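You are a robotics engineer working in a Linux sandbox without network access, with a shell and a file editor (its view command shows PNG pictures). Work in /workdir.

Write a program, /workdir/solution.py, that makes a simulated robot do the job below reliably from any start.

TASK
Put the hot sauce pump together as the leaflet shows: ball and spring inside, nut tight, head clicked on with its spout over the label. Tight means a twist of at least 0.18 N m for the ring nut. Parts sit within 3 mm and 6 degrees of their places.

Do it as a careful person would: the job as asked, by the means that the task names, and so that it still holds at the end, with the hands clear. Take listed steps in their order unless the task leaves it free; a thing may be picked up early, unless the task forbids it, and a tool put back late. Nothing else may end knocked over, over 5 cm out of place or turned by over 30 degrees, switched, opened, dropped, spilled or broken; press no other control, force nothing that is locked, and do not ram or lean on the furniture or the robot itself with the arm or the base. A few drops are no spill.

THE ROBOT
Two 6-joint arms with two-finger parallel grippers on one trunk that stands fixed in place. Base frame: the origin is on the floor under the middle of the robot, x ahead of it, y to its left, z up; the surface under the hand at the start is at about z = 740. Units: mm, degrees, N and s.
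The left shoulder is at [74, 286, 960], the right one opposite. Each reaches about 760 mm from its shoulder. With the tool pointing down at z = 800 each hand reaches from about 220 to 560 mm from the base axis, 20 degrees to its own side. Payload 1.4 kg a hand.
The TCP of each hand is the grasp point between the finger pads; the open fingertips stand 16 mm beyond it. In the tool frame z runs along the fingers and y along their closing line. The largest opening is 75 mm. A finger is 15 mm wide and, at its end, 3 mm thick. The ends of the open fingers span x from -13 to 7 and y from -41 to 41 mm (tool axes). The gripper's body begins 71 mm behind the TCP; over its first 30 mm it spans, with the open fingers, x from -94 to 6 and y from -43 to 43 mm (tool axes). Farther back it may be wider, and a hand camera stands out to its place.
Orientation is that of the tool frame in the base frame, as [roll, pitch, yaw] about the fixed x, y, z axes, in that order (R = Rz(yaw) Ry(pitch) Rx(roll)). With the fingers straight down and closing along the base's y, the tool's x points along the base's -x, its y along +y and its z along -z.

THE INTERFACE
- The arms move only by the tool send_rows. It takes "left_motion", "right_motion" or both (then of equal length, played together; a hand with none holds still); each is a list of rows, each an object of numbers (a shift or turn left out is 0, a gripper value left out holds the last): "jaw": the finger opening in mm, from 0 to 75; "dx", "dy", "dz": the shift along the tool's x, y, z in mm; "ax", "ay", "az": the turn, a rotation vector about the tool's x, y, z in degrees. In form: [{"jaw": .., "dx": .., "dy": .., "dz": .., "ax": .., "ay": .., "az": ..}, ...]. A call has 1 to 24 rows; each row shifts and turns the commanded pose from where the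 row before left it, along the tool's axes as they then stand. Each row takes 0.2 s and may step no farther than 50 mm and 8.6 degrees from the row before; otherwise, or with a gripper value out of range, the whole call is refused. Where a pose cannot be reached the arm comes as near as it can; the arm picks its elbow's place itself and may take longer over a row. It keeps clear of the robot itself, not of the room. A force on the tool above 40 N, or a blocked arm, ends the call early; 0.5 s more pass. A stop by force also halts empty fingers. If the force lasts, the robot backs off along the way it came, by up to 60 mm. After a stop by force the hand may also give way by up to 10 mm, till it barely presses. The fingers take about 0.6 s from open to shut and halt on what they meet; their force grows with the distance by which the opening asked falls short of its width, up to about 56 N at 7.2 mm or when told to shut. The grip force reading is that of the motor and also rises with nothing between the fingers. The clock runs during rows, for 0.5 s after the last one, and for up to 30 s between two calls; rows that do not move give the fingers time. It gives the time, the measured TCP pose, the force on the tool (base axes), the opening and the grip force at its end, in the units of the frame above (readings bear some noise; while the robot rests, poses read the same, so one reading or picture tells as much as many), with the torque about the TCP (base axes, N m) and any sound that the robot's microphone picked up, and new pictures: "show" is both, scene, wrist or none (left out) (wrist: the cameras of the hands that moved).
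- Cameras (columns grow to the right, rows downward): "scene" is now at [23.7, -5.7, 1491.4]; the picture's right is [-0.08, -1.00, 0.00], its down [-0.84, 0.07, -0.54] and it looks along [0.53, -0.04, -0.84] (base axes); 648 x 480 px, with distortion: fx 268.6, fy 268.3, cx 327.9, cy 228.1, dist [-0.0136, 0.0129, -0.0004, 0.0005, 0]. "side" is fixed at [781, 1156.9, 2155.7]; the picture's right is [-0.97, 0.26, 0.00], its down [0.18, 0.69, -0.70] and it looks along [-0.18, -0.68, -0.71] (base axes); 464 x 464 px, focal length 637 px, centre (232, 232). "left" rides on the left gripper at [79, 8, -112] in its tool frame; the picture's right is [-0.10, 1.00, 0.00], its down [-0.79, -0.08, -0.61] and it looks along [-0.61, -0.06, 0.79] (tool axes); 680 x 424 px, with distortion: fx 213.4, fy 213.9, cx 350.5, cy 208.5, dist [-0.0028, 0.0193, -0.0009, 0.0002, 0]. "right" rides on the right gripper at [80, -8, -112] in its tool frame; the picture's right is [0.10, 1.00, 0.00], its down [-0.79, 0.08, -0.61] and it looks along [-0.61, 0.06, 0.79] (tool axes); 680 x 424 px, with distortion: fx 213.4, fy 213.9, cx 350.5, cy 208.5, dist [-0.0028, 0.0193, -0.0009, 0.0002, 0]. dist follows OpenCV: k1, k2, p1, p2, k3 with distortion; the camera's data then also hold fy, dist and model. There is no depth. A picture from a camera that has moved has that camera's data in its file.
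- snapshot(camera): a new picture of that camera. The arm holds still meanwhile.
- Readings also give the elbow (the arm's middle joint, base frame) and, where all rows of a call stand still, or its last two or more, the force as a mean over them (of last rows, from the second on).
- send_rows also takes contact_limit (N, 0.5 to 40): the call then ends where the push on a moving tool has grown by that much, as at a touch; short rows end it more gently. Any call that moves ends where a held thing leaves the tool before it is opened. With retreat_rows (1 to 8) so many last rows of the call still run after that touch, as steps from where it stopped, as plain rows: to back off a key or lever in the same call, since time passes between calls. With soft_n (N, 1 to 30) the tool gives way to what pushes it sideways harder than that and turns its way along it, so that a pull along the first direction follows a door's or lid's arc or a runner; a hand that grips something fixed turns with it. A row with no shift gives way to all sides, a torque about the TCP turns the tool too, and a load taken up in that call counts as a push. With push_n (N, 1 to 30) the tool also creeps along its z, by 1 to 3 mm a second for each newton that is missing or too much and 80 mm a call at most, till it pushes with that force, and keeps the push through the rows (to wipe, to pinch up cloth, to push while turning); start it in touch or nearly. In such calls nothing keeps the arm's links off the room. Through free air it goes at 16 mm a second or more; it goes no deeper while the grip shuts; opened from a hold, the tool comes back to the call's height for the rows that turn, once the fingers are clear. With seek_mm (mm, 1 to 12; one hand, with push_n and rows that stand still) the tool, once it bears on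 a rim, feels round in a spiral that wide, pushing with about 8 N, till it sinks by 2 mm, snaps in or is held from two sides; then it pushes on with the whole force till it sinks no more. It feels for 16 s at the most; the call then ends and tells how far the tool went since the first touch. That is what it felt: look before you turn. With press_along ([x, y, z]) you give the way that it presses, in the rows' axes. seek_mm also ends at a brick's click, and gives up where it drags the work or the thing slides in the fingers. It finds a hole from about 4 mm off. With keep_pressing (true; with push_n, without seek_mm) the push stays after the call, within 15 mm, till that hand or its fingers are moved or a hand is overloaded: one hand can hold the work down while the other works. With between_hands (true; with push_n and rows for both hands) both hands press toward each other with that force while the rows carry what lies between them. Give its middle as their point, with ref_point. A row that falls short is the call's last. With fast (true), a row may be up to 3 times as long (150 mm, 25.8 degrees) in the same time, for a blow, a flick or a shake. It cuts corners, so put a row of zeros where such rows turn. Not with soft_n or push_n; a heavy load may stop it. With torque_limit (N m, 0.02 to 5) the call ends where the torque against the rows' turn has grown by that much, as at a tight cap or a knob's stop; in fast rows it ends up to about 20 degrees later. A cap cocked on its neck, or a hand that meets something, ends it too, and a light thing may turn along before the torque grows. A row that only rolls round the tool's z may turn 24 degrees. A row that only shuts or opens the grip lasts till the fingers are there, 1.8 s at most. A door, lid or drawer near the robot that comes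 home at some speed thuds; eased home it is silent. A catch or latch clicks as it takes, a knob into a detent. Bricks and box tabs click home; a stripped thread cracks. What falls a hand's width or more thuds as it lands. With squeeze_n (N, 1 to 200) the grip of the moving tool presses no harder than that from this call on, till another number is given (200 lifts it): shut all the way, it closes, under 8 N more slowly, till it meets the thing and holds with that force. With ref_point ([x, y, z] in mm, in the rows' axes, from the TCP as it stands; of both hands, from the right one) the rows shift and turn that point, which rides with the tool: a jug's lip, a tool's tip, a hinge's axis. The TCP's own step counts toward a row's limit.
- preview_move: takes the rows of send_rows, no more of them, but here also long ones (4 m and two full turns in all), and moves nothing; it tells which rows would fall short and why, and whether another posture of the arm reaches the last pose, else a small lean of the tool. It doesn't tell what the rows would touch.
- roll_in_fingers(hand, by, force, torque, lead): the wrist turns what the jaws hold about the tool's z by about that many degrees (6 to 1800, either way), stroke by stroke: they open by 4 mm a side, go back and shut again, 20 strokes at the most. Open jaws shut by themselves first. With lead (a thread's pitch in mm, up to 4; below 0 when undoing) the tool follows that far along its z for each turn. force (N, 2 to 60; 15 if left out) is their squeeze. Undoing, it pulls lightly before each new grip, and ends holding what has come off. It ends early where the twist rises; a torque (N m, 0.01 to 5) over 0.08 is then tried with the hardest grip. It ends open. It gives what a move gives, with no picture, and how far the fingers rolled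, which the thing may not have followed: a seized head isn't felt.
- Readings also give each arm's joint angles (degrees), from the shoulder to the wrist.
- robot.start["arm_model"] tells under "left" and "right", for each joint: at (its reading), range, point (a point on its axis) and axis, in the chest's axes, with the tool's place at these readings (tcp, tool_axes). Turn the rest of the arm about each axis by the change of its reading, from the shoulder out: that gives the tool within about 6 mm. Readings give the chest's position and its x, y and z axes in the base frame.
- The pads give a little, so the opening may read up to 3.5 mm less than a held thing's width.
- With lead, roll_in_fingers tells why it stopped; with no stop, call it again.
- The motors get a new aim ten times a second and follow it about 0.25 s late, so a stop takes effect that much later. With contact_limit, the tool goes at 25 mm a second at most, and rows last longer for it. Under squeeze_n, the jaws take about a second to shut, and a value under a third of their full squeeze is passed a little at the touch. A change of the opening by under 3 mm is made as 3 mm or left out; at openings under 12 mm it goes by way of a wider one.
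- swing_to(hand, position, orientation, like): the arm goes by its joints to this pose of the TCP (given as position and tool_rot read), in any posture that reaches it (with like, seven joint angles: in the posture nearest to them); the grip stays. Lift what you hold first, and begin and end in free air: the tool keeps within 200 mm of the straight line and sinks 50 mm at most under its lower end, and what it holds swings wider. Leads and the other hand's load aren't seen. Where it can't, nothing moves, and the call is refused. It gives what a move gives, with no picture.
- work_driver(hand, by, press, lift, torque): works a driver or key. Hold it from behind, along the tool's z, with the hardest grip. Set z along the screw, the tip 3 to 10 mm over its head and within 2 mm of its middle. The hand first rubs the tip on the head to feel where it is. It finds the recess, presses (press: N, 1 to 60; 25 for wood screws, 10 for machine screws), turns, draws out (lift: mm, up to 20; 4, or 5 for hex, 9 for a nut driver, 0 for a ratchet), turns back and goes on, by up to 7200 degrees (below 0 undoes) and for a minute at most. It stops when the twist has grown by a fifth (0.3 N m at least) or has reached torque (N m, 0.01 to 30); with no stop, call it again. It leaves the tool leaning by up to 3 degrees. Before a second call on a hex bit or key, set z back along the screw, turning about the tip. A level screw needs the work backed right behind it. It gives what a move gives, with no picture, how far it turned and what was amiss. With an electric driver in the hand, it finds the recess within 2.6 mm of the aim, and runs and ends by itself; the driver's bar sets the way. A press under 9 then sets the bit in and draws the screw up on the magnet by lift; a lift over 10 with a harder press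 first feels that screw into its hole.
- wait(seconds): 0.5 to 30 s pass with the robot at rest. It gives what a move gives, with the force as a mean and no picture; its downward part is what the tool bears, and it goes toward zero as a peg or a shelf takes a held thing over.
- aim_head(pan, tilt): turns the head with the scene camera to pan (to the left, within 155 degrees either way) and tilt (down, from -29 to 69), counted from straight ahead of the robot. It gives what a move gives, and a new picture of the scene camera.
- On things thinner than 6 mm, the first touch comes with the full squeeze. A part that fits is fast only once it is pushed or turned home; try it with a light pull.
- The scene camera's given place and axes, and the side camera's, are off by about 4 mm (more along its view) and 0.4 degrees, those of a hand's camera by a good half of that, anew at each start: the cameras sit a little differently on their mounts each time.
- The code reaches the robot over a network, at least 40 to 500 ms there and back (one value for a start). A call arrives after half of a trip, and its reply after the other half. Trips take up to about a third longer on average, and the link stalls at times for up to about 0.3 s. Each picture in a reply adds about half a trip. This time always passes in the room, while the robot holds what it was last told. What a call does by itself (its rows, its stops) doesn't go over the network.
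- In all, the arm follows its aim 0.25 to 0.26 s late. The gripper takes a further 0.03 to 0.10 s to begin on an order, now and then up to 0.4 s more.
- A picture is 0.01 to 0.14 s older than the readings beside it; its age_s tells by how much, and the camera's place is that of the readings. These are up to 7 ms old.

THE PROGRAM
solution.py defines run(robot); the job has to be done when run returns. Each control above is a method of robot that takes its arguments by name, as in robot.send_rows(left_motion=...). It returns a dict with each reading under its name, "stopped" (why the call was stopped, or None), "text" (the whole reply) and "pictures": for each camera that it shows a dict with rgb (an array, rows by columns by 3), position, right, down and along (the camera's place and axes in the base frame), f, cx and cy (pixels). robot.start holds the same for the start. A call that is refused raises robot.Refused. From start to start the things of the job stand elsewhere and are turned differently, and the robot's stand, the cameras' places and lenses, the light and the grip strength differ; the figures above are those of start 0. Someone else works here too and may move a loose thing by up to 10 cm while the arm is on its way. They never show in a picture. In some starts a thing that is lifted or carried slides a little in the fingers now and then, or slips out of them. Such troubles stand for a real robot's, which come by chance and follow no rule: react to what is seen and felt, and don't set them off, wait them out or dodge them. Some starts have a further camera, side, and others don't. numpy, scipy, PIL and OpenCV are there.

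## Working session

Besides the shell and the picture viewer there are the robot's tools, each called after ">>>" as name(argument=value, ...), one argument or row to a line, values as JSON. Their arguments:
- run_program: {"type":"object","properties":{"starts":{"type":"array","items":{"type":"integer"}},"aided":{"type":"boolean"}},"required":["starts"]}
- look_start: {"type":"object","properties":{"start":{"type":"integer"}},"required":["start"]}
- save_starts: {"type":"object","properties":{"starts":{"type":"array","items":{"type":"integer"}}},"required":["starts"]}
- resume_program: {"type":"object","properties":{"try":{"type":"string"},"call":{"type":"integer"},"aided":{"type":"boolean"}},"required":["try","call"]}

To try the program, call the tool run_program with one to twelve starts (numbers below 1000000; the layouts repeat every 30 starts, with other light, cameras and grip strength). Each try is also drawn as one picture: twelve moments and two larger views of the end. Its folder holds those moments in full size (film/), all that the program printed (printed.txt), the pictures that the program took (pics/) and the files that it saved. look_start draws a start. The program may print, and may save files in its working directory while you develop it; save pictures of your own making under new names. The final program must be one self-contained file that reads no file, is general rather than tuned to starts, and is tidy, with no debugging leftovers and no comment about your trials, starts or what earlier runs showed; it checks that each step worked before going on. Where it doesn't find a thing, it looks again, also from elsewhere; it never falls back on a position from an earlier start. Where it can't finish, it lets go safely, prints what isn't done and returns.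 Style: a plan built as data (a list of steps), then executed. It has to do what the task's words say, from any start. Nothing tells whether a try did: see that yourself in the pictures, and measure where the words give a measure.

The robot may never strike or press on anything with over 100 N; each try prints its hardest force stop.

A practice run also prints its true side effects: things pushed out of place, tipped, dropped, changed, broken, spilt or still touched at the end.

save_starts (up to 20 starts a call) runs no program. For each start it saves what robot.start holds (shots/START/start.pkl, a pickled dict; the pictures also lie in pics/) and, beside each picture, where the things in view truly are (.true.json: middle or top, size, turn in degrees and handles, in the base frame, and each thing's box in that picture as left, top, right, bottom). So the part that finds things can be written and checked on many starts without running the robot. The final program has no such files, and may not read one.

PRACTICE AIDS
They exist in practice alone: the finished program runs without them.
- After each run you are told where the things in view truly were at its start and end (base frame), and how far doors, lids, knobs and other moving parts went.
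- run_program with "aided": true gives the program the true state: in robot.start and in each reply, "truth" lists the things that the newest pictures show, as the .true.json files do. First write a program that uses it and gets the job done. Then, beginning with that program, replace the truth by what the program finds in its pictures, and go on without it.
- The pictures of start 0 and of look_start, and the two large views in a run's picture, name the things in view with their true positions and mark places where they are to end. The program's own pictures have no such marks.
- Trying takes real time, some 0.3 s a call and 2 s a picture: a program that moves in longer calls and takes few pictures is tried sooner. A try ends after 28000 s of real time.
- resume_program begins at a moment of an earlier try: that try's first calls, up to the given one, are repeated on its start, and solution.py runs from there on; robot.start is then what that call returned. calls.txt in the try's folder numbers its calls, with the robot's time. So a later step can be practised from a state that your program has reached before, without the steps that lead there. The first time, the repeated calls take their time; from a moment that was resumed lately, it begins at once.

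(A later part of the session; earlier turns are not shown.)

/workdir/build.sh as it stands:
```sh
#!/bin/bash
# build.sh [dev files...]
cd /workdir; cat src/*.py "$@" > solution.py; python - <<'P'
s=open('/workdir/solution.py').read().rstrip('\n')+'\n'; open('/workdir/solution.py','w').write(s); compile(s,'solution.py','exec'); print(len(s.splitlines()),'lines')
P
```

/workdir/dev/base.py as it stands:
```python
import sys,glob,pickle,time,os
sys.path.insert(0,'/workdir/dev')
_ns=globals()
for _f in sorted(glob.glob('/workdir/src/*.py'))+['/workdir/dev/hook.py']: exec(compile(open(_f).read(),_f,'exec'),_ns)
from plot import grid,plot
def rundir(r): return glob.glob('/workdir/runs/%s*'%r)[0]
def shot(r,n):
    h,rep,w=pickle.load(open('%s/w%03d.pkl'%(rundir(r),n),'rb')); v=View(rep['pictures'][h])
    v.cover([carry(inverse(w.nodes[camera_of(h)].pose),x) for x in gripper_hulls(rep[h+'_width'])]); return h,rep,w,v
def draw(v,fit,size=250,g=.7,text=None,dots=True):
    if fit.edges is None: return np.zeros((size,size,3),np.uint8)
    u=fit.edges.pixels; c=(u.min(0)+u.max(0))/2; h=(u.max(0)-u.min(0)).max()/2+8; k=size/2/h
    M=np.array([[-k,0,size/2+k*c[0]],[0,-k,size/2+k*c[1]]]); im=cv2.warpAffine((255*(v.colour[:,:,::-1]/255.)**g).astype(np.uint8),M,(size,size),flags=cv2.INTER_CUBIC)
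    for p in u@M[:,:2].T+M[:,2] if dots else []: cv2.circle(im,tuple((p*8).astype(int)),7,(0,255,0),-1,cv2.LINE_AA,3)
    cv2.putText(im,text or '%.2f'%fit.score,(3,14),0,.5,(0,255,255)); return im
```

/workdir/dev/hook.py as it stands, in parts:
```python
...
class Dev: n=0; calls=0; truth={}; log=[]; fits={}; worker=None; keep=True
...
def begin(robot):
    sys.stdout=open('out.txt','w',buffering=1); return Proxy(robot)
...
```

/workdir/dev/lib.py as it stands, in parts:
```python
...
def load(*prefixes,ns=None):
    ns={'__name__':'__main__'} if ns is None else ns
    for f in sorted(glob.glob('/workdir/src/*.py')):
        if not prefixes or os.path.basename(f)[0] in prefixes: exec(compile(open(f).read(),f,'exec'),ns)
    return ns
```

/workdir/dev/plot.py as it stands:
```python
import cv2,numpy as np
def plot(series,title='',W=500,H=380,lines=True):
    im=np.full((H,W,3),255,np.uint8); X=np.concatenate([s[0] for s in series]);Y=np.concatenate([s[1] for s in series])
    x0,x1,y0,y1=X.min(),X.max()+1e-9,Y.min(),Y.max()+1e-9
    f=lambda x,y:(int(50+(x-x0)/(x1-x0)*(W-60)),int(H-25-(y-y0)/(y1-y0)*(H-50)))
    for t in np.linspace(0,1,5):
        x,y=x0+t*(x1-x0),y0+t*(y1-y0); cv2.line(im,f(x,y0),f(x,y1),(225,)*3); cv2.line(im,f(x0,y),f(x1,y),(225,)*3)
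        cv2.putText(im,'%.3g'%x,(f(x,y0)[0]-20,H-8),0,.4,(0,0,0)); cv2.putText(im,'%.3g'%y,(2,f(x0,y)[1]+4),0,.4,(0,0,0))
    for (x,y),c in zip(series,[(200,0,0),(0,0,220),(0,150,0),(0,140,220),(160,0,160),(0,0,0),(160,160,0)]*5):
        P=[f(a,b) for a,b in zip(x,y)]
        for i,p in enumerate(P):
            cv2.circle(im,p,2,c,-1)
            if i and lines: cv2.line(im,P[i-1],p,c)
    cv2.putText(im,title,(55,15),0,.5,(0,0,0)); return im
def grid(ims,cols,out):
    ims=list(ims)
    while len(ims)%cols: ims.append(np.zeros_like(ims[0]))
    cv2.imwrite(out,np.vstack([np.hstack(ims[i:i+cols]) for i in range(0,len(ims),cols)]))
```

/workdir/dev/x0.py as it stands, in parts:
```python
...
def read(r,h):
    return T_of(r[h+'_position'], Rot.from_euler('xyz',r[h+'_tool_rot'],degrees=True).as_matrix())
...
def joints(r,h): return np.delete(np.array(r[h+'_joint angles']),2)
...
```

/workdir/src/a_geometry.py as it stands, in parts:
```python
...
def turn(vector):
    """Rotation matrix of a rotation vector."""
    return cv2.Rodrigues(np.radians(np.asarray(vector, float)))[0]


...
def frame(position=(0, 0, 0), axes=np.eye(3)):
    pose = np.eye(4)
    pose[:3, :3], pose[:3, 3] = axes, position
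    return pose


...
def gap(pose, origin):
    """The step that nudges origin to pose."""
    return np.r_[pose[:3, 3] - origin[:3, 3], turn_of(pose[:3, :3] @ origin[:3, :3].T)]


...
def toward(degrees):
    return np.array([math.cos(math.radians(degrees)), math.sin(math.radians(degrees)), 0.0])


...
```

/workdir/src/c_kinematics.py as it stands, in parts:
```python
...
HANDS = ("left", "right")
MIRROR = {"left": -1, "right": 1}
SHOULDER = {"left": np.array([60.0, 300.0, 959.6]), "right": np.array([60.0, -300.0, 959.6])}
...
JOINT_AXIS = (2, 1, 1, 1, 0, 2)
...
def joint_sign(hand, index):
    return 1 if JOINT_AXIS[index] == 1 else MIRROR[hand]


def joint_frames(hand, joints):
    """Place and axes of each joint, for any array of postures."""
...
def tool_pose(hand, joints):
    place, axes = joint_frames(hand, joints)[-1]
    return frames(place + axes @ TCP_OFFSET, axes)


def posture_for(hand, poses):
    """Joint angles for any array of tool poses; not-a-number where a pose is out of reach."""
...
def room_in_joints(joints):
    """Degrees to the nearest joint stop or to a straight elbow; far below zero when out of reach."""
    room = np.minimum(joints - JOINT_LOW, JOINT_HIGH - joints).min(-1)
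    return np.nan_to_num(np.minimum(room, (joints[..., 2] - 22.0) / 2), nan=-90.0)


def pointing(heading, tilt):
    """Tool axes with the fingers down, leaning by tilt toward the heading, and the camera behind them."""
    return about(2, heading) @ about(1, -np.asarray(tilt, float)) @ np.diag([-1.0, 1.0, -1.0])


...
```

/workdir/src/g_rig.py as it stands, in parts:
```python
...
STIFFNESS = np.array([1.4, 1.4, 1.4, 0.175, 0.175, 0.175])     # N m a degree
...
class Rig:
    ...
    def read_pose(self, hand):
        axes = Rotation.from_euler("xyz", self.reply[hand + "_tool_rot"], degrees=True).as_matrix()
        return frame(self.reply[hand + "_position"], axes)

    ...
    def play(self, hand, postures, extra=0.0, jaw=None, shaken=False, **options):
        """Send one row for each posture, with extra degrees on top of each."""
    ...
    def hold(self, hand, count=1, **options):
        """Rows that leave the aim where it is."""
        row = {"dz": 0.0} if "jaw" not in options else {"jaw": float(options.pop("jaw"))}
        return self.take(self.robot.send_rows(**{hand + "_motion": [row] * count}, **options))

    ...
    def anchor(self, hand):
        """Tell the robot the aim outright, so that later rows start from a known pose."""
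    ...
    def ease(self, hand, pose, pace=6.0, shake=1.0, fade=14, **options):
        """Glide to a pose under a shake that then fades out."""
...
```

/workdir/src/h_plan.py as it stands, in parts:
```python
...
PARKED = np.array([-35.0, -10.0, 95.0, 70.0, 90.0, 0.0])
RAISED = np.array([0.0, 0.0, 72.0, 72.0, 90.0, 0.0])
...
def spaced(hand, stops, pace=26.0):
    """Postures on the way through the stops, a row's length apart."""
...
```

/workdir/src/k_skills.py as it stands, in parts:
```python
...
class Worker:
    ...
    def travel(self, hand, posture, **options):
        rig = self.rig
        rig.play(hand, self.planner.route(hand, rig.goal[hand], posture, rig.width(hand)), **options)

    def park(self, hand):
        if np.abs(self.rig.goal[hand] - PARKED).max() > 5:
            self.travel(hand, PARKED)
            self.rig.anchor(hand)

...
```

View /workdir/v/a.png

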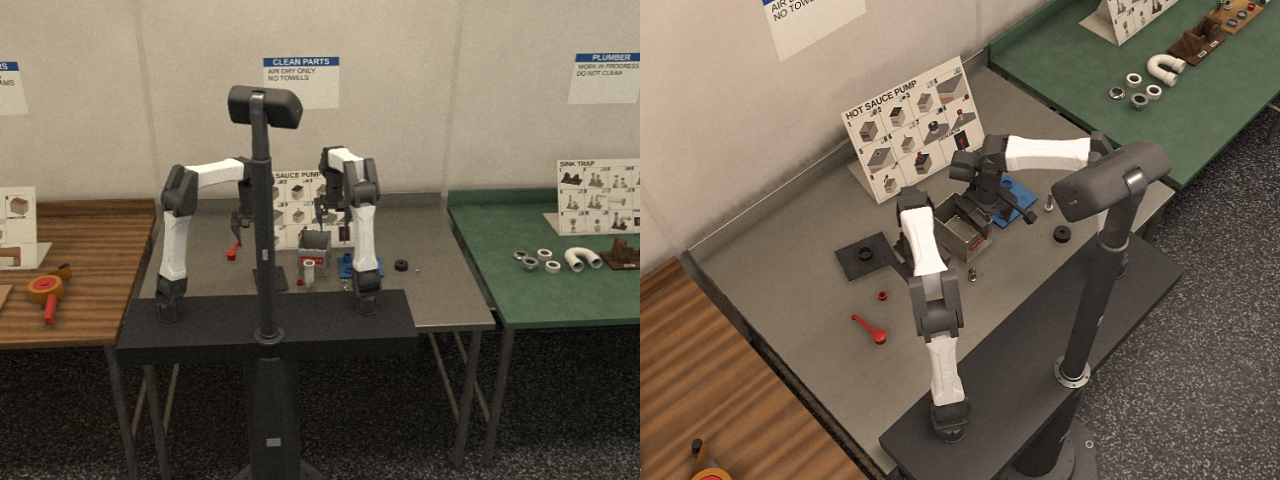

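View /workdir/v/b.png

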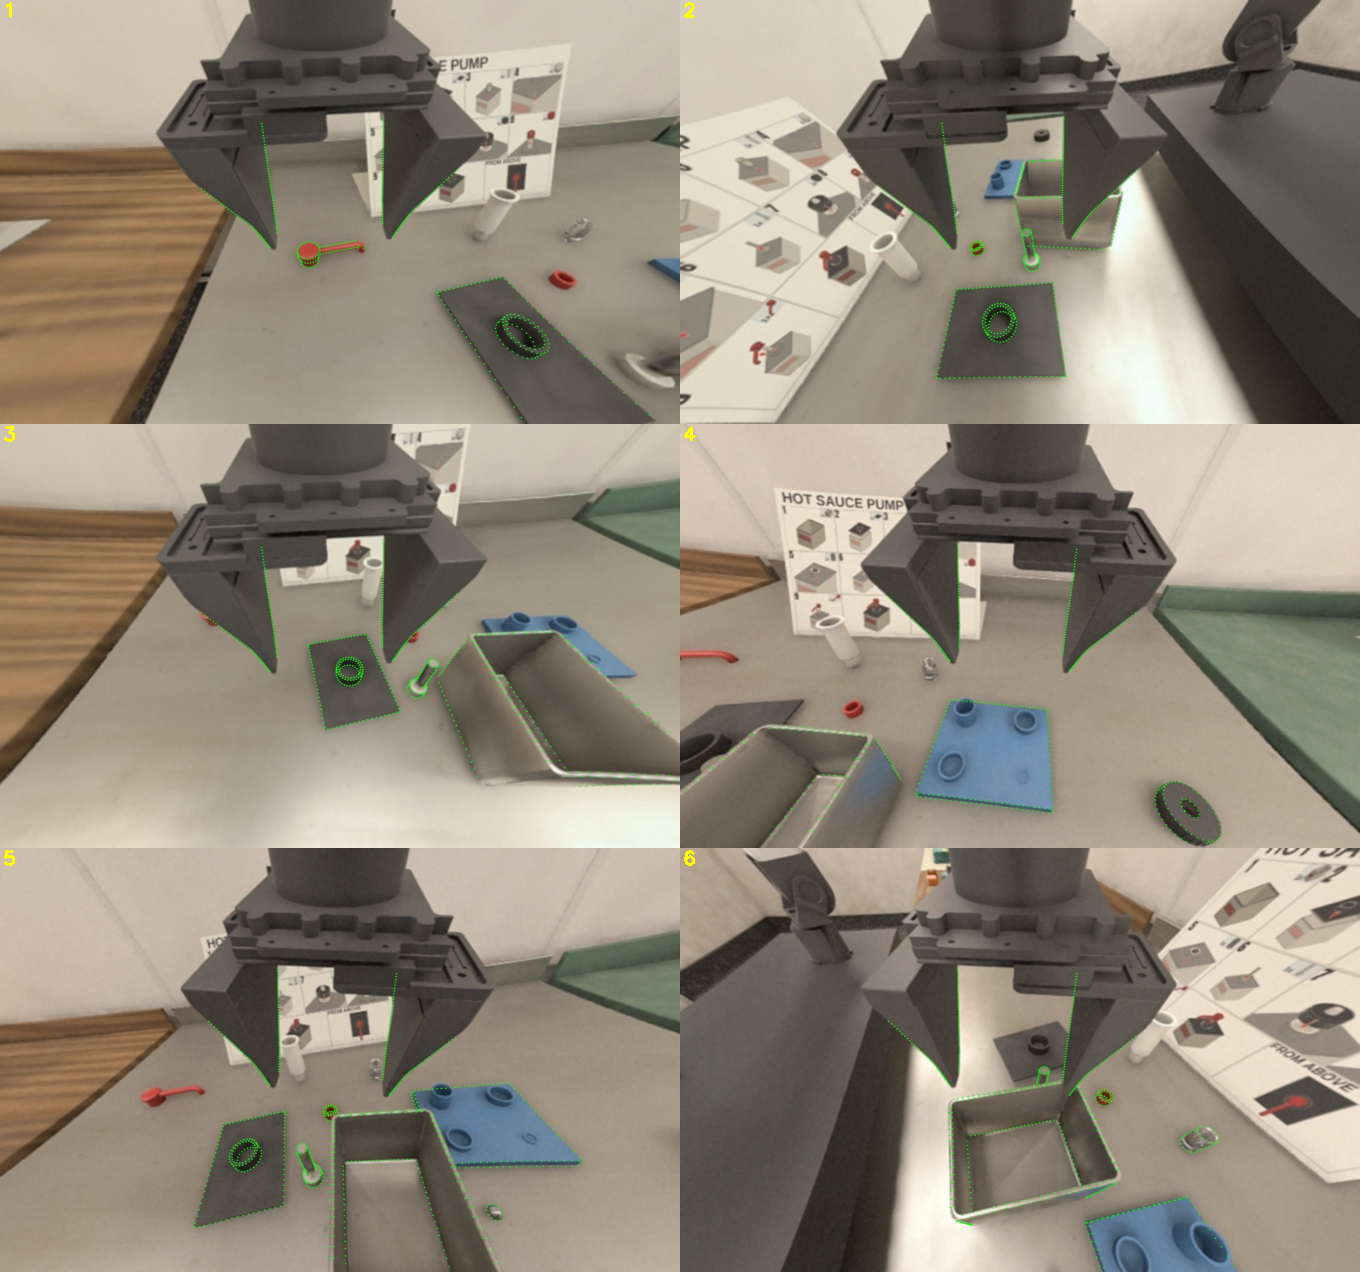

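```bash
cd /workdir; cat > dev/s1.py <<'P'
VIEWS=[(-25,300,1000,0,0),(-12,430,1000,10,15),(20,440,1000,12,-10),(22,270,1010,-8,0),(45,420,1000,8,-35),(55,330,980,0,35)]
def run(robot):
    robot=begin(robot); log=[robot.start]; fr=[]
    try:
        w=Worker(robot); rig=w.rig
        for h in HANDS: rig.anchor(h); rig.play(h,spaced(h,[rig.goal[h],RAISED+[PARKED[0],0,0,0,0,0]])); w.park(h)
        for h in HANDS:
            m=MIRROR[h]
            for a,r,z,t,roll in VIEWS:
                T=frame(SHOULDER[h]*[1,1,0]+toward(a*m)*r+Z*z,pointing(a*m,t)@turn(Z*roll*m)); q=posture_for(h,T)
                if FRIC:
                    w.travel(h,q); rig.anchor(h); o=[h,q]
                    A=np.array([2,-3,4,-4,3,4.])
                    for s in (1,-1):
                        rig.play(h,[q+s*A,q+s*A,q+s*A*.7,q+s*A*.4,q+s*A*.2,q,q]); o.append(w.world.joints[h]-q)
                    rig.ease(h,T,show='wrist'); o.append(w.world.joints[h]-q); fr.append(o)
                else: w.travel(h,q,show='wrist')
                log.append((h,rig.reply))
            w.park(h)
    except Exception: traceback.print_exc(file=sys.stdout)
    pickle.dump((log,fr,Dev.truth),open('survey.pkl','wb'))
P
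echo "FRIC=True" > dev/cfg.py; ./build.sh dev/hook.py dev/cfg.py dev/s1.py; python - <<'P'
exec(open('/workdir/dev/base.py').read())
for a,r,z,t,roll in [(-25,300,1000,0,0),(-12,430,1000,10,15),(20,440,1000,12,-10),(22,270,1010,-8,0),(45,420,1000,8,-35),(55,330,980,0,35)]:
    T=frame(SHOULDER['right']*[1,1,0]+toward(a)*r+Z*z,pointing(a,t)@turn(Z*roll)); q=posture_for('right',T); print(T[:3,3],q,room_in_joints(q))
P
df -h /workdir | tail -1
```

```text
1374 lines
[ 331.89 -426.79 1000.  ] [-25.   16.   81.7  82.3  90.   -0. ] 5.704393061840236
[ 480.6 -389.4 1000. ] [-13.47  40.67  43.66  85.67  89.74  13.55] 2.3264668991918427
[ 473.46 -149.51 1000.  ] [20.98 41.61 42.02 84.37 90.2  -9.04] 3.6333785868711885
[ 310.34 -198.86 1010.  ] [22.   16.74 80.4  90.87 90.    0.  ] -2.8661744186258176
[ 356.98   -3.02 1000.  ] [ 48.34  37.74  48.88  85.39  90.46 -31.69] 2.609128566996418
[249.28 -29.68 980.  ] [51.06 21.01 79.58 79.41 90.   31.06] 8.594081759292678
/dev/vda        252G  2.1G   80G   3% /
```

```bash
cd /workdir; sed -i 's/^VIEWS=.*/VIEWS=[(-25,300,1000,2,0),(-12,430,1000,14,15),(20,440,1000,15,-10),(22,260,1000,-2,0),(45,420,1000,12,-35),(55,330,980,0,35)]/' dev/s1.py; ./build.sh dev/hook.py dev/cfg.py dev/s1.py
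```

```text
1374 lines
```

>>> run_program(
  starts=[0,1,2,3],
  aided=true,
)

```text
start 0: the program ran to its end; ended at 179 s after 72 calls; force stops 0; side effects: none; picture: runs/015_start0/film.png
truly, at the start (base frame, mm): steel sauce jar middle [456.0, -98.0, 796.0], turned -112.0 degrees; pump lid middle [542.0, 109.0, 755.0], turned -93.0 degrees; pump barrel middle [659.0, -187.0, 792.0], turned -21.0 degrees; pump spring middle [558.0, -310.0, 774.0], turned -128.0 degrees; pump plunger middle [664.0, -69.0, 780.0], turned -120.0 degrees; portion collar middle [360.0, 44.0, 747.0], turned -41.0 degrees; ring nut middle [320.0, -330.0, 750.0], turned 137.0 degrees; spout head middle [432.0, 227.0, 754.0], turned -85.0 degrees; drying board middle [536.0, -291.0, 762.0], turned -99.0 degrees
truly, at the end (base frame, mm): steel sauce jar middle [456.0, -98.0, 796.0], turned -112.0 degrees; pump lid middle [542.0, 109.0, 755.0], turned -93.0 degrees; pump barrel middle [659.0, -187.0, 792.0], turned -21.0 degrees; valve ball middle [645.0, -344.0, 747.0], turned -3.0 degrees; pump spring middle [558.0, -310.0, 774.0], turned -128.0 degrees; pump plunger middle [664.0, -69.0, 780.0], turned -120.0 degrees; portion collar middle [360.0, 44.0, 747.0], turned -41.0 degrees; ring nut middle [320.0, -330.0, 750.0], turned 137.0 degrees; spout head middle [432.0, 227.0, 754.0], turned -85.0 degrees; drying board middle [536.0, -291.0, 762.0], turned -99.0 degrees

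start 1: the program ran to its end; ended at 154 s after 72 calls; force stops 0; side effects: none; picture: runs/015_start1/film.png
truly, at the start (base frame, mm): steel sauce jar middle [563.0, 145.0, 796.0], turned 80.0 degrees; pump lid middle [330.0, 175.0, 755.0], turned 68.0 degrees; pump barrel middle [550.0, -292.0, 792.0], turned -46.0 degrees; valve ball middle [554.0, 13.0, 747.0], turned 7.0 degrees; pump spring middle [341.0, -180.0, 760.0], turned 57.0 degrees; pump plunger middle [435.0, -34.0, 780.0], turned -130.0 degrees; portion collar middle [446.0, 368.0, 747.0], turned 43.0 degrees; ring nut middle [336.0, 7.0, 750.0], turned 133.0 degrees; spout head middle [575.0, 380.0, 754.0], turned -68.0 degrees; drying board middle [470.0, -180.0, 762.0], turned -90.0 degrees
truly, at the end (base frame, mm): steel sauce jar middle [563.0, 145.0, 796.0], turned 80.0 degrees; pump lid middle [330.0, 175.0, 755.0], turned 68.0 degrees; pump barrel middle [550.0, -292.0, 792.0], turned -46.0 degrees; valve ball middle [554.0, 13.0, 747.0], turned 7.0 degrees; pump spring middle [341.0, -180.0, 760.0], turned 57.0 degrees; pump plunger middle [435.0, -34.0, 780.0], turned -130.0 degrees; portion collar middle [446.0, 368.0, 747.0], turned 43.0 degrees; ring nut middle [336.0, 7.0, 750.0], turned 133.0 degrees; spout head middle [575.0, 380.0, 754.0], turned -68.0 degrees

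start 2: the program ran to its end; ended at 174 s after 72 calls; force stops 0; side effects: none; picture: runs/015_start2/film.png
truly, at the start (base frame, mm): steel sauce jar middle [568.0, 6.0, 796.0], turned 32.0 degrees; pump lid middle [374.0, -48.0, 755.0], turned -86.0 degrees; pump barrel middle [259.0, -193.0, 792.0], turned 95.0 degrees; valve ball middle [349.0, -268.0, 761.0], turned -26.0 degrees; pump spring middle [416.0, -194.0, 774.0], turned -132.0 degrees; pump plunger middle [353.0, -395.0, 780.0], turned 76.0 degrees; portion collar middle [386.0, 54.0, 747.0], turned -96.0 degrees; ring nut middle [533.0, -423.0, 750.0], turned -32.0 degrees; spout head middle [556.0, 259.0, 754.0], turned -15.0 degrees; drying board middle [345.0, -229.0, 762.0], turned -100.0 degrees
truly, at the end (base frame, mm): steel sauce jar middle [568.0, 6.0, 796.0], turned 32.0 degrees; pump lid middle [374.0, -48.0, 755.0], turned -86.0 degrees; pump barrel middle [259.0, -193.0, 792.0], turned 95.0 degrees; valve ball middle [349.0, -268.0, 761.0], turned -26.0 degrees; pump spring middle [416.0, -194.0, 774.0], turned -132.0 degrees; pump plunger middle [353.0, -395.0, 780.0], turned 76.0 degrees; portion collar middle [386.0, 54.0, 747.0], turned -96.0 degrees; ring nut middle [533.0, -423.0, 750.0], turned -32.0 degrees; spout head middle [556.0, 259.0, 754.0], turned -15.0 degrees; drying board middle [345.0, -229.0, 762.0], turned -100.0 degrees

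start 3: the program ran to its end; ended at 165 s after 72 calls; force stops 0; side effects: none; picture: runs/015_start3/film.png
truly, at the start (base frame, mm): steel sauce jar middle [403.0, -108.0, 796.0], turned -74.0 degrees; pump lid middle [500.0, 93.0, 755.0], turned 85.0 degrees; pump barrel middle [578.0, -446.0, 792.0], turned -28.0 degrees; valve ball middle [405.0, -226.0, 747.0], turned -93.0 degrees; pump spring middle [657.0, -277.0, 760.0], turned -88.0 degrees; pump plunger middle [574.0, -293.0, 794.0], turned -142.0 degrees; portion collar middle [396.0, 183.0, 747.0], turned -89.0 degrees; ring nut middle [366.0, -368.0, 750.0], turned 41.0 degrees; spout head middle [542.0, 258.0, 754.0], turned -180.0 degrees; drying board middle [535.0, -305.0, 762.0], turned -94.0 degrees
truly, at the end (base frame, mm): steel sauce jar middle [403.0, -108.0, 796.0], turned -74.0 degrees; pump lid middle [500.0, 93.0, 755.0], turned 85.0 degrees; pump barrel middle [578.0, -446.0, 792.0], turned -28.0 degrees; valve ball middle [405.0, -226.0, 747.0], turned -93.0 degrees; pump spring middle [657.0, -277.0, 760.0], turned -88.0 degrees; pump plunger middle [574.0, -293.0, 794.0], turned -142.0 degrees; portion collar middle [396.0, 183.0, 747.0], turned -89.0 degrees; ring nut middle [366.0, -368.0, 750.0], turned 41.0 degrees; spout head middle [542.0, 258.0, 754.0], turned -180.0 degrees; drying board middle [535.0, -305.0, 762.0], turned -94.0 degrees
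```

```bash
cd /workdir; cat runs/015*/out.txt; python - <<'P'
exec(open('/workdir/dev/base.py').read())
for s in range(4):
    log,fr,tr=pickle.load(open(f'runs/015_start{s}/survey.pkl','rb'))
    print('start',s)
    for h,q,a,b,e in fr: print(h[0],q.round(0),'half band',(a-b)/2,'mid',(a+b)/2,'ease',e)
P
```

```text
start 0
l [-25.  14.  84.  80.  90.  -0.] half band [ 0.4  -1.25  1.05 -0.7   0.8   0.65] mid [ 0.    0.36 -0.07  0.01 -0.1  -0.05] ease [-0.1   0.11  0.08  0.01  0.   -0.2 ]
l [-14.  34.  54.  77.  90.  14.] half band [ 0.4  -1.45  0.85 -0.85  0.8   0.65] mid [ 0.01  0.27  0.13 -0.15  0.07  0.02] ease [ 0.01  0.62  0.18 -0.1   0.07  0.07]
l [21. 37. 51. 78. 90. -9.] half band [ 0.25 -1.45  0.95 -0.85  0.75  0.5 ] mid [-0.05  0.31 -0.08  0.12 -0.11 -0.06] ease [ 0.1   0.26 -0.33  0.07  0.04 -0.06]
l [22.  9. 91. 82. 90.  0.] half band [ 0.45 -0.9   0.7  -0.45  0.65  0.6 ] mid [-0.05  0.31 -0.13  0.06  0.05  0.1 ] ease [ 0.1   0.31 -0.13  0.21  0.    0.1 ]
l [ 48.  32.  58.  78.  91. -32.] half band [ 0.4  -1.3   0.9  -0.85  0.7   0.7 ] mid [-0.03  0.44  0.17 -0.18 -0.01  0.14] ease [-0.03  0.64 -0.03  0.07 -0.11 -0.06]
l [51. 21. 80. 79. 90. 31.] half band [ 0.3  -1.15  0.8  -0.6   0.7   0.75] mid [ 0.04  0.54 -0.28  0.19  0.1  -0.11] ease [ 0.04  0.19 -0.08  0.09 -0.1   0.04]
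r [-25.  14.  84.  80.  90.  -0.] half band [ 0.35 -1.2   0.9  -0.65  0.7   0.6 ] mid [-0.15  0.21  0.18 -0.24 -0.2  -0.1 ] ease [ 0.    0.11  0.28 -0.09  0.    0.1 ]
r [-14.  34.  54.  77.  90.  14.] half band [ 0.3  -1.3   0.55 -0.5   0.65  0.6 ] mid [0.01 0.42 0.03 0.   0.02 0.07] ease [ 0.01  0.42 -0.12  0.2   0.07 -0.03]
r [21. 37. 51. 78. 90. -9.] half band [ 0.3  -1.5   0.75 -0.65  0.7   0.65] mid [ 0.    0.46  0.12  0.02 -0.06 -0.01] ease [ 0.1   0.26 -0.13  0.27 -0.06 -0.06]
r [22.  9. 91. 82. 90.  0.] half band [ 0.4  -0.85  0.7  -0.65  0.75  0.7 ] mid [-0.    0.36  0.07 -0.04  0.05 -0.  ] ease [ 0.1   0.31  0.07  0.01  0.   -0.  ]
r [ 48.  32.  58.  78.  91. -32.] half band [ 0.35 -1.5   1.   -0.95  0.7   0.55] mid [-0.08  0.24  0.17 -0.18 -0.11 -0.01] ease [-0.03  0.24  0.37 -0.03 -0.11  0.04]
r [51. 21. 80. 79. 90. 31.] half band [ 0.45 -1.3   1.05 -0.75  0.8   0.65] mid [-0.01  0.29 -0.03  0.04  0.1   0.09] ease [-0.06  0.29 -0.08  0.09  0.    0.04]
start 1
l [-25.  14.  84.  80.  90.  -0.] half band [ 0.35 -1.05  1.   -0.75  0.5   0.7 ] mid [-0.15  0.16 -0.02  0.06 -0.1  -0.1 ] ease [ 0.    0.21  0.28 -0.09  0.1  -0.2 ]
l [-14.  34.  54.  77.  90.  14.] half band [ 0.3  -1.3   0.7  -0.7   0.55  0.55] mid [ 0.01  0.22  0.38 -0.3   0.02 -0.18] ease [ 0.01  0.32 -0.02  0.    0.07  0.07]
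l [21. 37. 51. 78. 90. -9.] half band [ 0.4  -1.4   1.1  -1.05  0.4   0.65] mid [ 0.    0.36 -0.13  0.12 -0.06 -0.01] ease [ 0.2   0.56 -0.13  0.17  0.04  0.14]
l [22.  9. 91. 82. 90.  0.] half band [ 0.45 -1.2   1.2  -0.7   0.6   0.65] mid [ 0.05  0.21  0.17 -0.09  0.1   0.05] ease [-0.    0.21 -0.13  0.21  0.    0.2 ]
l [ 48.  32.  58.  78.  91. -32.] half band [ 0.35 -1.15  1.35 -1.05  0.6   0.6 ] mid [ 0.02  0.29 -0.08  0.12 -0.01 -0.16] ease [ 0.07  0.64  0.17 -0.03  0.09  0.04]
l [51. 21. 80. 79. 90. 31.] half band [ 0.3  -1.35  1.   -0.7   0.5   0.55] mid [-0.06  0.34 -0.18  0.19  0.    0.09] ease [ 0.04  0.09 -0.18 -0.01  0.1  -0.06]
r [-25.  14.  84.  80.  90.  -0.] half band [ 0.35 -1.    0.75 -0.55  0.6   0.85] mid [ 0.05  0.41 -0.27  0.26  0.    0.05] ease [-0.1   0.01  0.48 -0.19  0.1   0.1 ]
r [-14.  34.  54.  77.  90.  14.] half band [ 0.35 -1.35  0.95 -0.85  0.7   0.75] mid [ 0.06  0.17  0.43 -0.15  0.07  0.02] ease [ 0.01  0.42  0.18 -0.1   0.07  0.07]
r [21. 37. 51. 78. 90. -9.] half band [ 0.4  -1.1   0.   -0.3   0.65  0.75] mid [ 0.1   0.26 -0.13  0.07  0.09  0.09] ease [ 0.    0.36  0.07 -0.03  0.04  0.14]
r [22.  9. 91. 82. 90.  0.] half band [ 0.4 -0.9  0.8 -0.5  0.6  0.9] mid [-0.    0.21  0.07 -0.09  0.   -0.  ] ease [ 0.1   0.21 -0.03  0.11 -0.1   0.1 ]
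r [ 48.  32.  58.  78.  91. -32.] half band [ 0.4  -1.5   1.1  -0.85  0.6   0.75] mid [-0.03  0.44 -0.33  0.42 -0.01 -0.01] ease [ 0.07  0.24 -0.23  0.17 -0.01  0.14]
r [51. 21. 80. 79. 90. 31.] half band [ 0.35 -1.15  0.9  -0.6   0.6   0.65] mid [-0.01  0.34 -0.08  0.19  0.   -0.01] ease [ 0.04  0.39 -0.28  0.19  0.1   0.14]
start 2
l [-25.  14.  84.  80.  90.  -0.] half band [ 0.4  -1.1   0.9  -0.7   0.65  0.75] mid [ 0.    0.21  0.18 -0.19  0.05 -0.05] ease [ 0.    0.21  0.38 -0.09 -0.1   0.  ]
l [-14.  34.  54.  77.  90.  14.] half band [ 0.45 -1.3   1.   -0.85  0.8   0.75] mid [ 0.06  0.42 -0.02  0.05  0.07  0.12] ease [ 0.01  0.62 -0.22  0.1  -0.03  0.17]
l [21. 37. 51. 78. 90. -9.] half band [ 0.35 -1.5   1.   -0.95  0.65  0.65] mid [-0.05  0.36 -0.13  0.02 -0.11  0.09] ease [ 0.    0.56  0.27  0.07 -0.16  0.14]
l [22.  9. 91. 82. 90.  0.] half band [ 0.35 -0.95  0.95 -0.65  0.7   0.8 ] mid [ 0.05  0.26 -0.08  0.06  0.    0.1 ] ease [-0.    0.31  0.07  0.01 -0.1  -0.  ]
l [ 48.  32.  58.  78.  91. -32.] half band [ 0.3  -1.25  1.05 -0.9   0.65  0.7 ] mid [-0.03  0.29  0.12  0.07 -0.06 -0.26] ease [ 0.07  0.44  0.07  0.07 -0.11  0.04]
l [51. 21. 80. 79. 90. 31.] half band [ 0.35 -1.45  1.05 -0.85  0.75  0.8 ] mid [ 0.09  0.24 -0.03 -0.06  0.05  0.04] ease [-0.06  0.09  0.02  0.09  0.    0.14]
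r [-25.  14.  84.  80.  90.  -0.] half band [ 0.4  -1.15  0.85 -0.55  0.75  0.85] mid [-0.1   0.36 -0.07  0.06 -0.05 -0.15] ease [-0.1   0.21  0.28  0.01  0.    0.  ]
r [-14.  34.  54.  77.  90.  14.] half band [ 0.4  -1.35  1.05 -0.85  0.75  0.65] mid [ 0.01  0.27 -0.47  0.25  0.02  0.12] ease [-0.09  0.52  0.28  0.   -0.13 -0.03]
r [21. 37. 51. 78. 90. -9.] half band [ 0.4  -1.35  0.95 -0.7   0.75  0.7 ] mid [-0.1   0.41  0.12 -0.03 -0.21 -0.16] ease [ 0.1   0.26 -0.13  0.17 -0.06  0.04]
r [22.  9. 91. 82. 90.  0.] half band [ 0.55 -0.9   0.8  -0.55  0.8   0.85] mid [ 0.05  0.21  0.07 -0.04  0.    0.05] ease [-0.    0.21 -0.13  0.11  0.   -0.  ]
r [ 48.  32.  58.  78.  91. -32.] half band [ 0.35 -1.3   0.95 -0.7   0.75  0.65] mid [ 0.02  0.34 -0.38  0.17  0.04  0.09] ease [ 0.17  0.64  0.37 -0.13  0.09  0.14]
r [51. 21. 80. 79. 90. 31.] half band [ 0.45 -1.35  1.05 -0.75  0.6   0.75] mid [-0.01  0.14  0.17 -0.06  0.1   0.09] ease [-0.06  0.19 -0.38  0.19  0.    0.04]
start 3
l [-25.  14.  84.  80.  90.  -0.] half band [ 0.3  -1.15  1.1  -0.6   0.65  0.6 ] mid [-0.1   0.16  0.18  0.01 -0.05 -0.1 ] ease [-0.1   0.21  0.18 -0.09 -0.1   0.1 ]
l [-14.  34.  54.  77.  90.  14.] half band [ 0.3  -1.15  0.6  -0.4   0.7   0.55] mid [-0.09  0.17 -0.12  0.1  -0.13  0.02] ease [ 0.11  0.52  0.28  0.1  -0.03  0.07]
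l [21. 37. 51. 78. 90. -9.] half band [ 0.35 -1.3   0.55 -0.45  0.8   0.7 ] mid [-0.05  0.46 -0.28  0.22 -0.06 -0.06] ease [-0.1  -0.14  0.37 -0.13 -0.16  0.14]
l [22.  9. 91. 82. 90.  0.] half band [ 0.4  -0.95  0.9  -0.5   0.7   0.75] mid [ 0.1   0.36 -0.03  0.11  0.   -0.05] ease [ 0.1   0.11  0.07  0.01 -0.1   0.1 ]
l [ 48.  32.  58.  78.  91. -32.] half band [ 0.25 -1.6   1.3  -0.95  0.65  0.65] mid [ 0.12  0.54 -0.03  0.02 -0.06  0.19] ease [ 0.07  0.34  0.17 -0.13 -0.11  0.04]
l [51. 21. 80. 79. 90. 31.] half band [ 0.35 -1.2   0.75 -0.5   0.8   0.8 ] mid [-0.11  0.39 -0.03  0.09 -0.1  -0.16] ease [-0.06 -0.01  0.22 -0.01 -0.1   0.14]
r [-25.  14.  84.  80.  90.  -0.] half band [ 0.2  -1.    0.75 -0.5   0.6   0.65] mid [ 0.    0.01  0.23 -0.09 -0.1  -0.05] ease [-0.1   0.11  0.38  0.01  0.   -0.1 ]
r [-14.  34.  54.  77.  90.  14.] half band [ 0.3  -1.35  0.85 -0.6   0.65  0.65] mid [0.01 0.27 0.03 0.1  0.02 0.12] ease [0.01 0.22 0.18 0.   0.07 0.17]
r [21. 37. 51. 78. 90. -9.] half band [ 0.4  -1.05  0.45 -0.4   0.7   0.85] mid [ 0.    0.31 -0.18  0.27 -0.16 -0.01] ease [ 0.1   0.66 -0.23  0.17 -0.06  0.14]
r [22.  9. 91. 82. 90.  0.] half band [ 0.2  -0.6   0.65 -0.45  0.6   0.7 ] mid [-0.1   0.11  0.12 -0.04  0.   -0.  ] ease [-0.    0.11  0.07  0.01 -0.1   0.3 ]
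r [ 48.  32.  58.  78.  91. -32.] half band [ 0.35 -1.2   0.95 -0.65  0.7   0.7 ] mid [-0.08  0.54  0.02 -0.08 -0.21 -0.16] ease [ 0.07  0.54  0.17  0.07 -0.11 -0.06]
r [51. 21. 80. 79. 90. 31.] half band [ 0.3  -1.2   0.8  -0.45  0.65  0.8 ] mid [-0.06  0.49 -0.28  0.24 -0.15 -0.16] ease [-0.06  0.29 -0.38  0.19  0.   -0.06]
```

```bash
cd /workdir; cat > dev/s2.py <<'P'
def run(robot):
    global SHAKE
    robot=begin(robot)
    try:
        w=Worker(robot); rig=w.rig; W=w.world
        for h in HANDS: rig.anchor(h); rig.play(h,spaced(h,[rig.goal[h],RAISED+[PARKED[0],0,0,0,0,0]])); w.park(h)
        h='right'
        def show(tag):
            q=rig.goal[h]; r=rig.reply; e=W.joints[h]-q; p=tool_pose(h,W.joints[h])[:3,3]; F=np.array(r[h+'_wrist_force']); M=np.array(r[h+'_moment'])
            tau=np.array([joint_sign(h,i)*a[:,JOINT_AXIS[i]]@(np.cross(p-o,F)/1000+M) for i,(o,a) in enumerate(joint_frames(h,W.joints[h]))])
            print(tag,'e',e,'aim-e',e-tau/STIFFNESS,'cart',gap(rig.read_pose(h),tool_pose(h,q)))
        for q in (np.array([-15,66,47,25,90,0.]),np.array([-15,45,88,40,90,0.])):
            T=tool_pose(h,q); print(q,T[:3,3]); w.travel(h,q); rig.anchor(h); show('anchor')
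            for S in ([0.6,1.5,-1.5,1.4,1.1,2.2],[0.6,2.2,-2.2,1.4,1.1,1.5],[0.6,2.2,1.5,-1.4,1.1,1.5]):
                SHAKE=np.array(S); print(S)
                for i in range(5): rig.ease(h,T); show('ease')
                rig.hold(h,4); show('hold')
                rig.anchor(h); show('anchor')
            SHAKE=np.array([0.6,2.2,-2.2,1.4,1.1,1.5])
            for i in range(4): rig.ease(h,T); rig.anchor(h); show('ease+anchor')
            for sg in (1,1,1,-1,-1,-1):
                A=sg*np.array([2,-4,4,-3,3,3.]); rig.play(h,[q+A,q+A,q+A*.7,q+A*.4,q+A*.2,q,q]); show('dir%d'%sg)
    except Exception: traceback.print_exc(file=sys.stdout)
P
./build.sh dev/hook.py dev/s2.py
```

```text
1375 lines
```

>>> run_program(
  starts=[15],
)

```text
start 15: the program ran to its end; ended at 209 s after 82 calls; force stops 0; side effects: none; picture: runs/016_start15/film.png
truly, at the start (base frame, mm): steel sauce jar middle [554.0, 117.0, 796.0], turned -124.0 degrees; pump lid middle [498.0, 282.0, 755.0], turned -91.0 degrees; pump barrel middle [433.0, -79.0, 792.0], turned -79.0 degrees; pump spring middle [451.0, -181.0, 774.0], turned -168.0 degrees; pump plunger middle [364.0, -93.0, 780.0], turned -86.0 degrees; portion collar middle [475.0, 383.0, 747.0], turned 96.0 degrees; ring nut middle [399.0, -319.0, 750.0], turned 29.0 degrees; spout head middle [330.0, 198.0, 754.0], turned -4.0 degrees; drying board middle [493.0, -163.0, 762.0], turned -82.0 degrees
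truly, at the end (base frame, mm): steel sauce jar middle [554.0, 117.0, 796.0], turned -124.0 degrees; pump lid middle [498.0, 282.0, 755.0], turned -91.0 degrees; pump barrel middle [433.0, -79.0, 792.0], turned -79.0 degrees; valve ball middle [566.0, -243.0, 747.0], turned -136.0 degrees; pump spring middle [451.0, -181.0, 774.0], turned -168.0 degrees; pump plunger middle [364.0, -93.0, 780.0], turned -86.0 degrees; portion collar middle [475.0, 383.0, 747.0], turned 96.0 degrees; ring nut middle [399.0, -319.0, 750.0], turned 29.0 degrees; spout head middle [330.0, 198.0, 754.0], turned -4.0 degrees; drying board middle [493.0, -163.0, 762.0], turned -82.0 degrees; wall flange middle [515.0, -755.0, 748.0], turned -90.0 degrees
```

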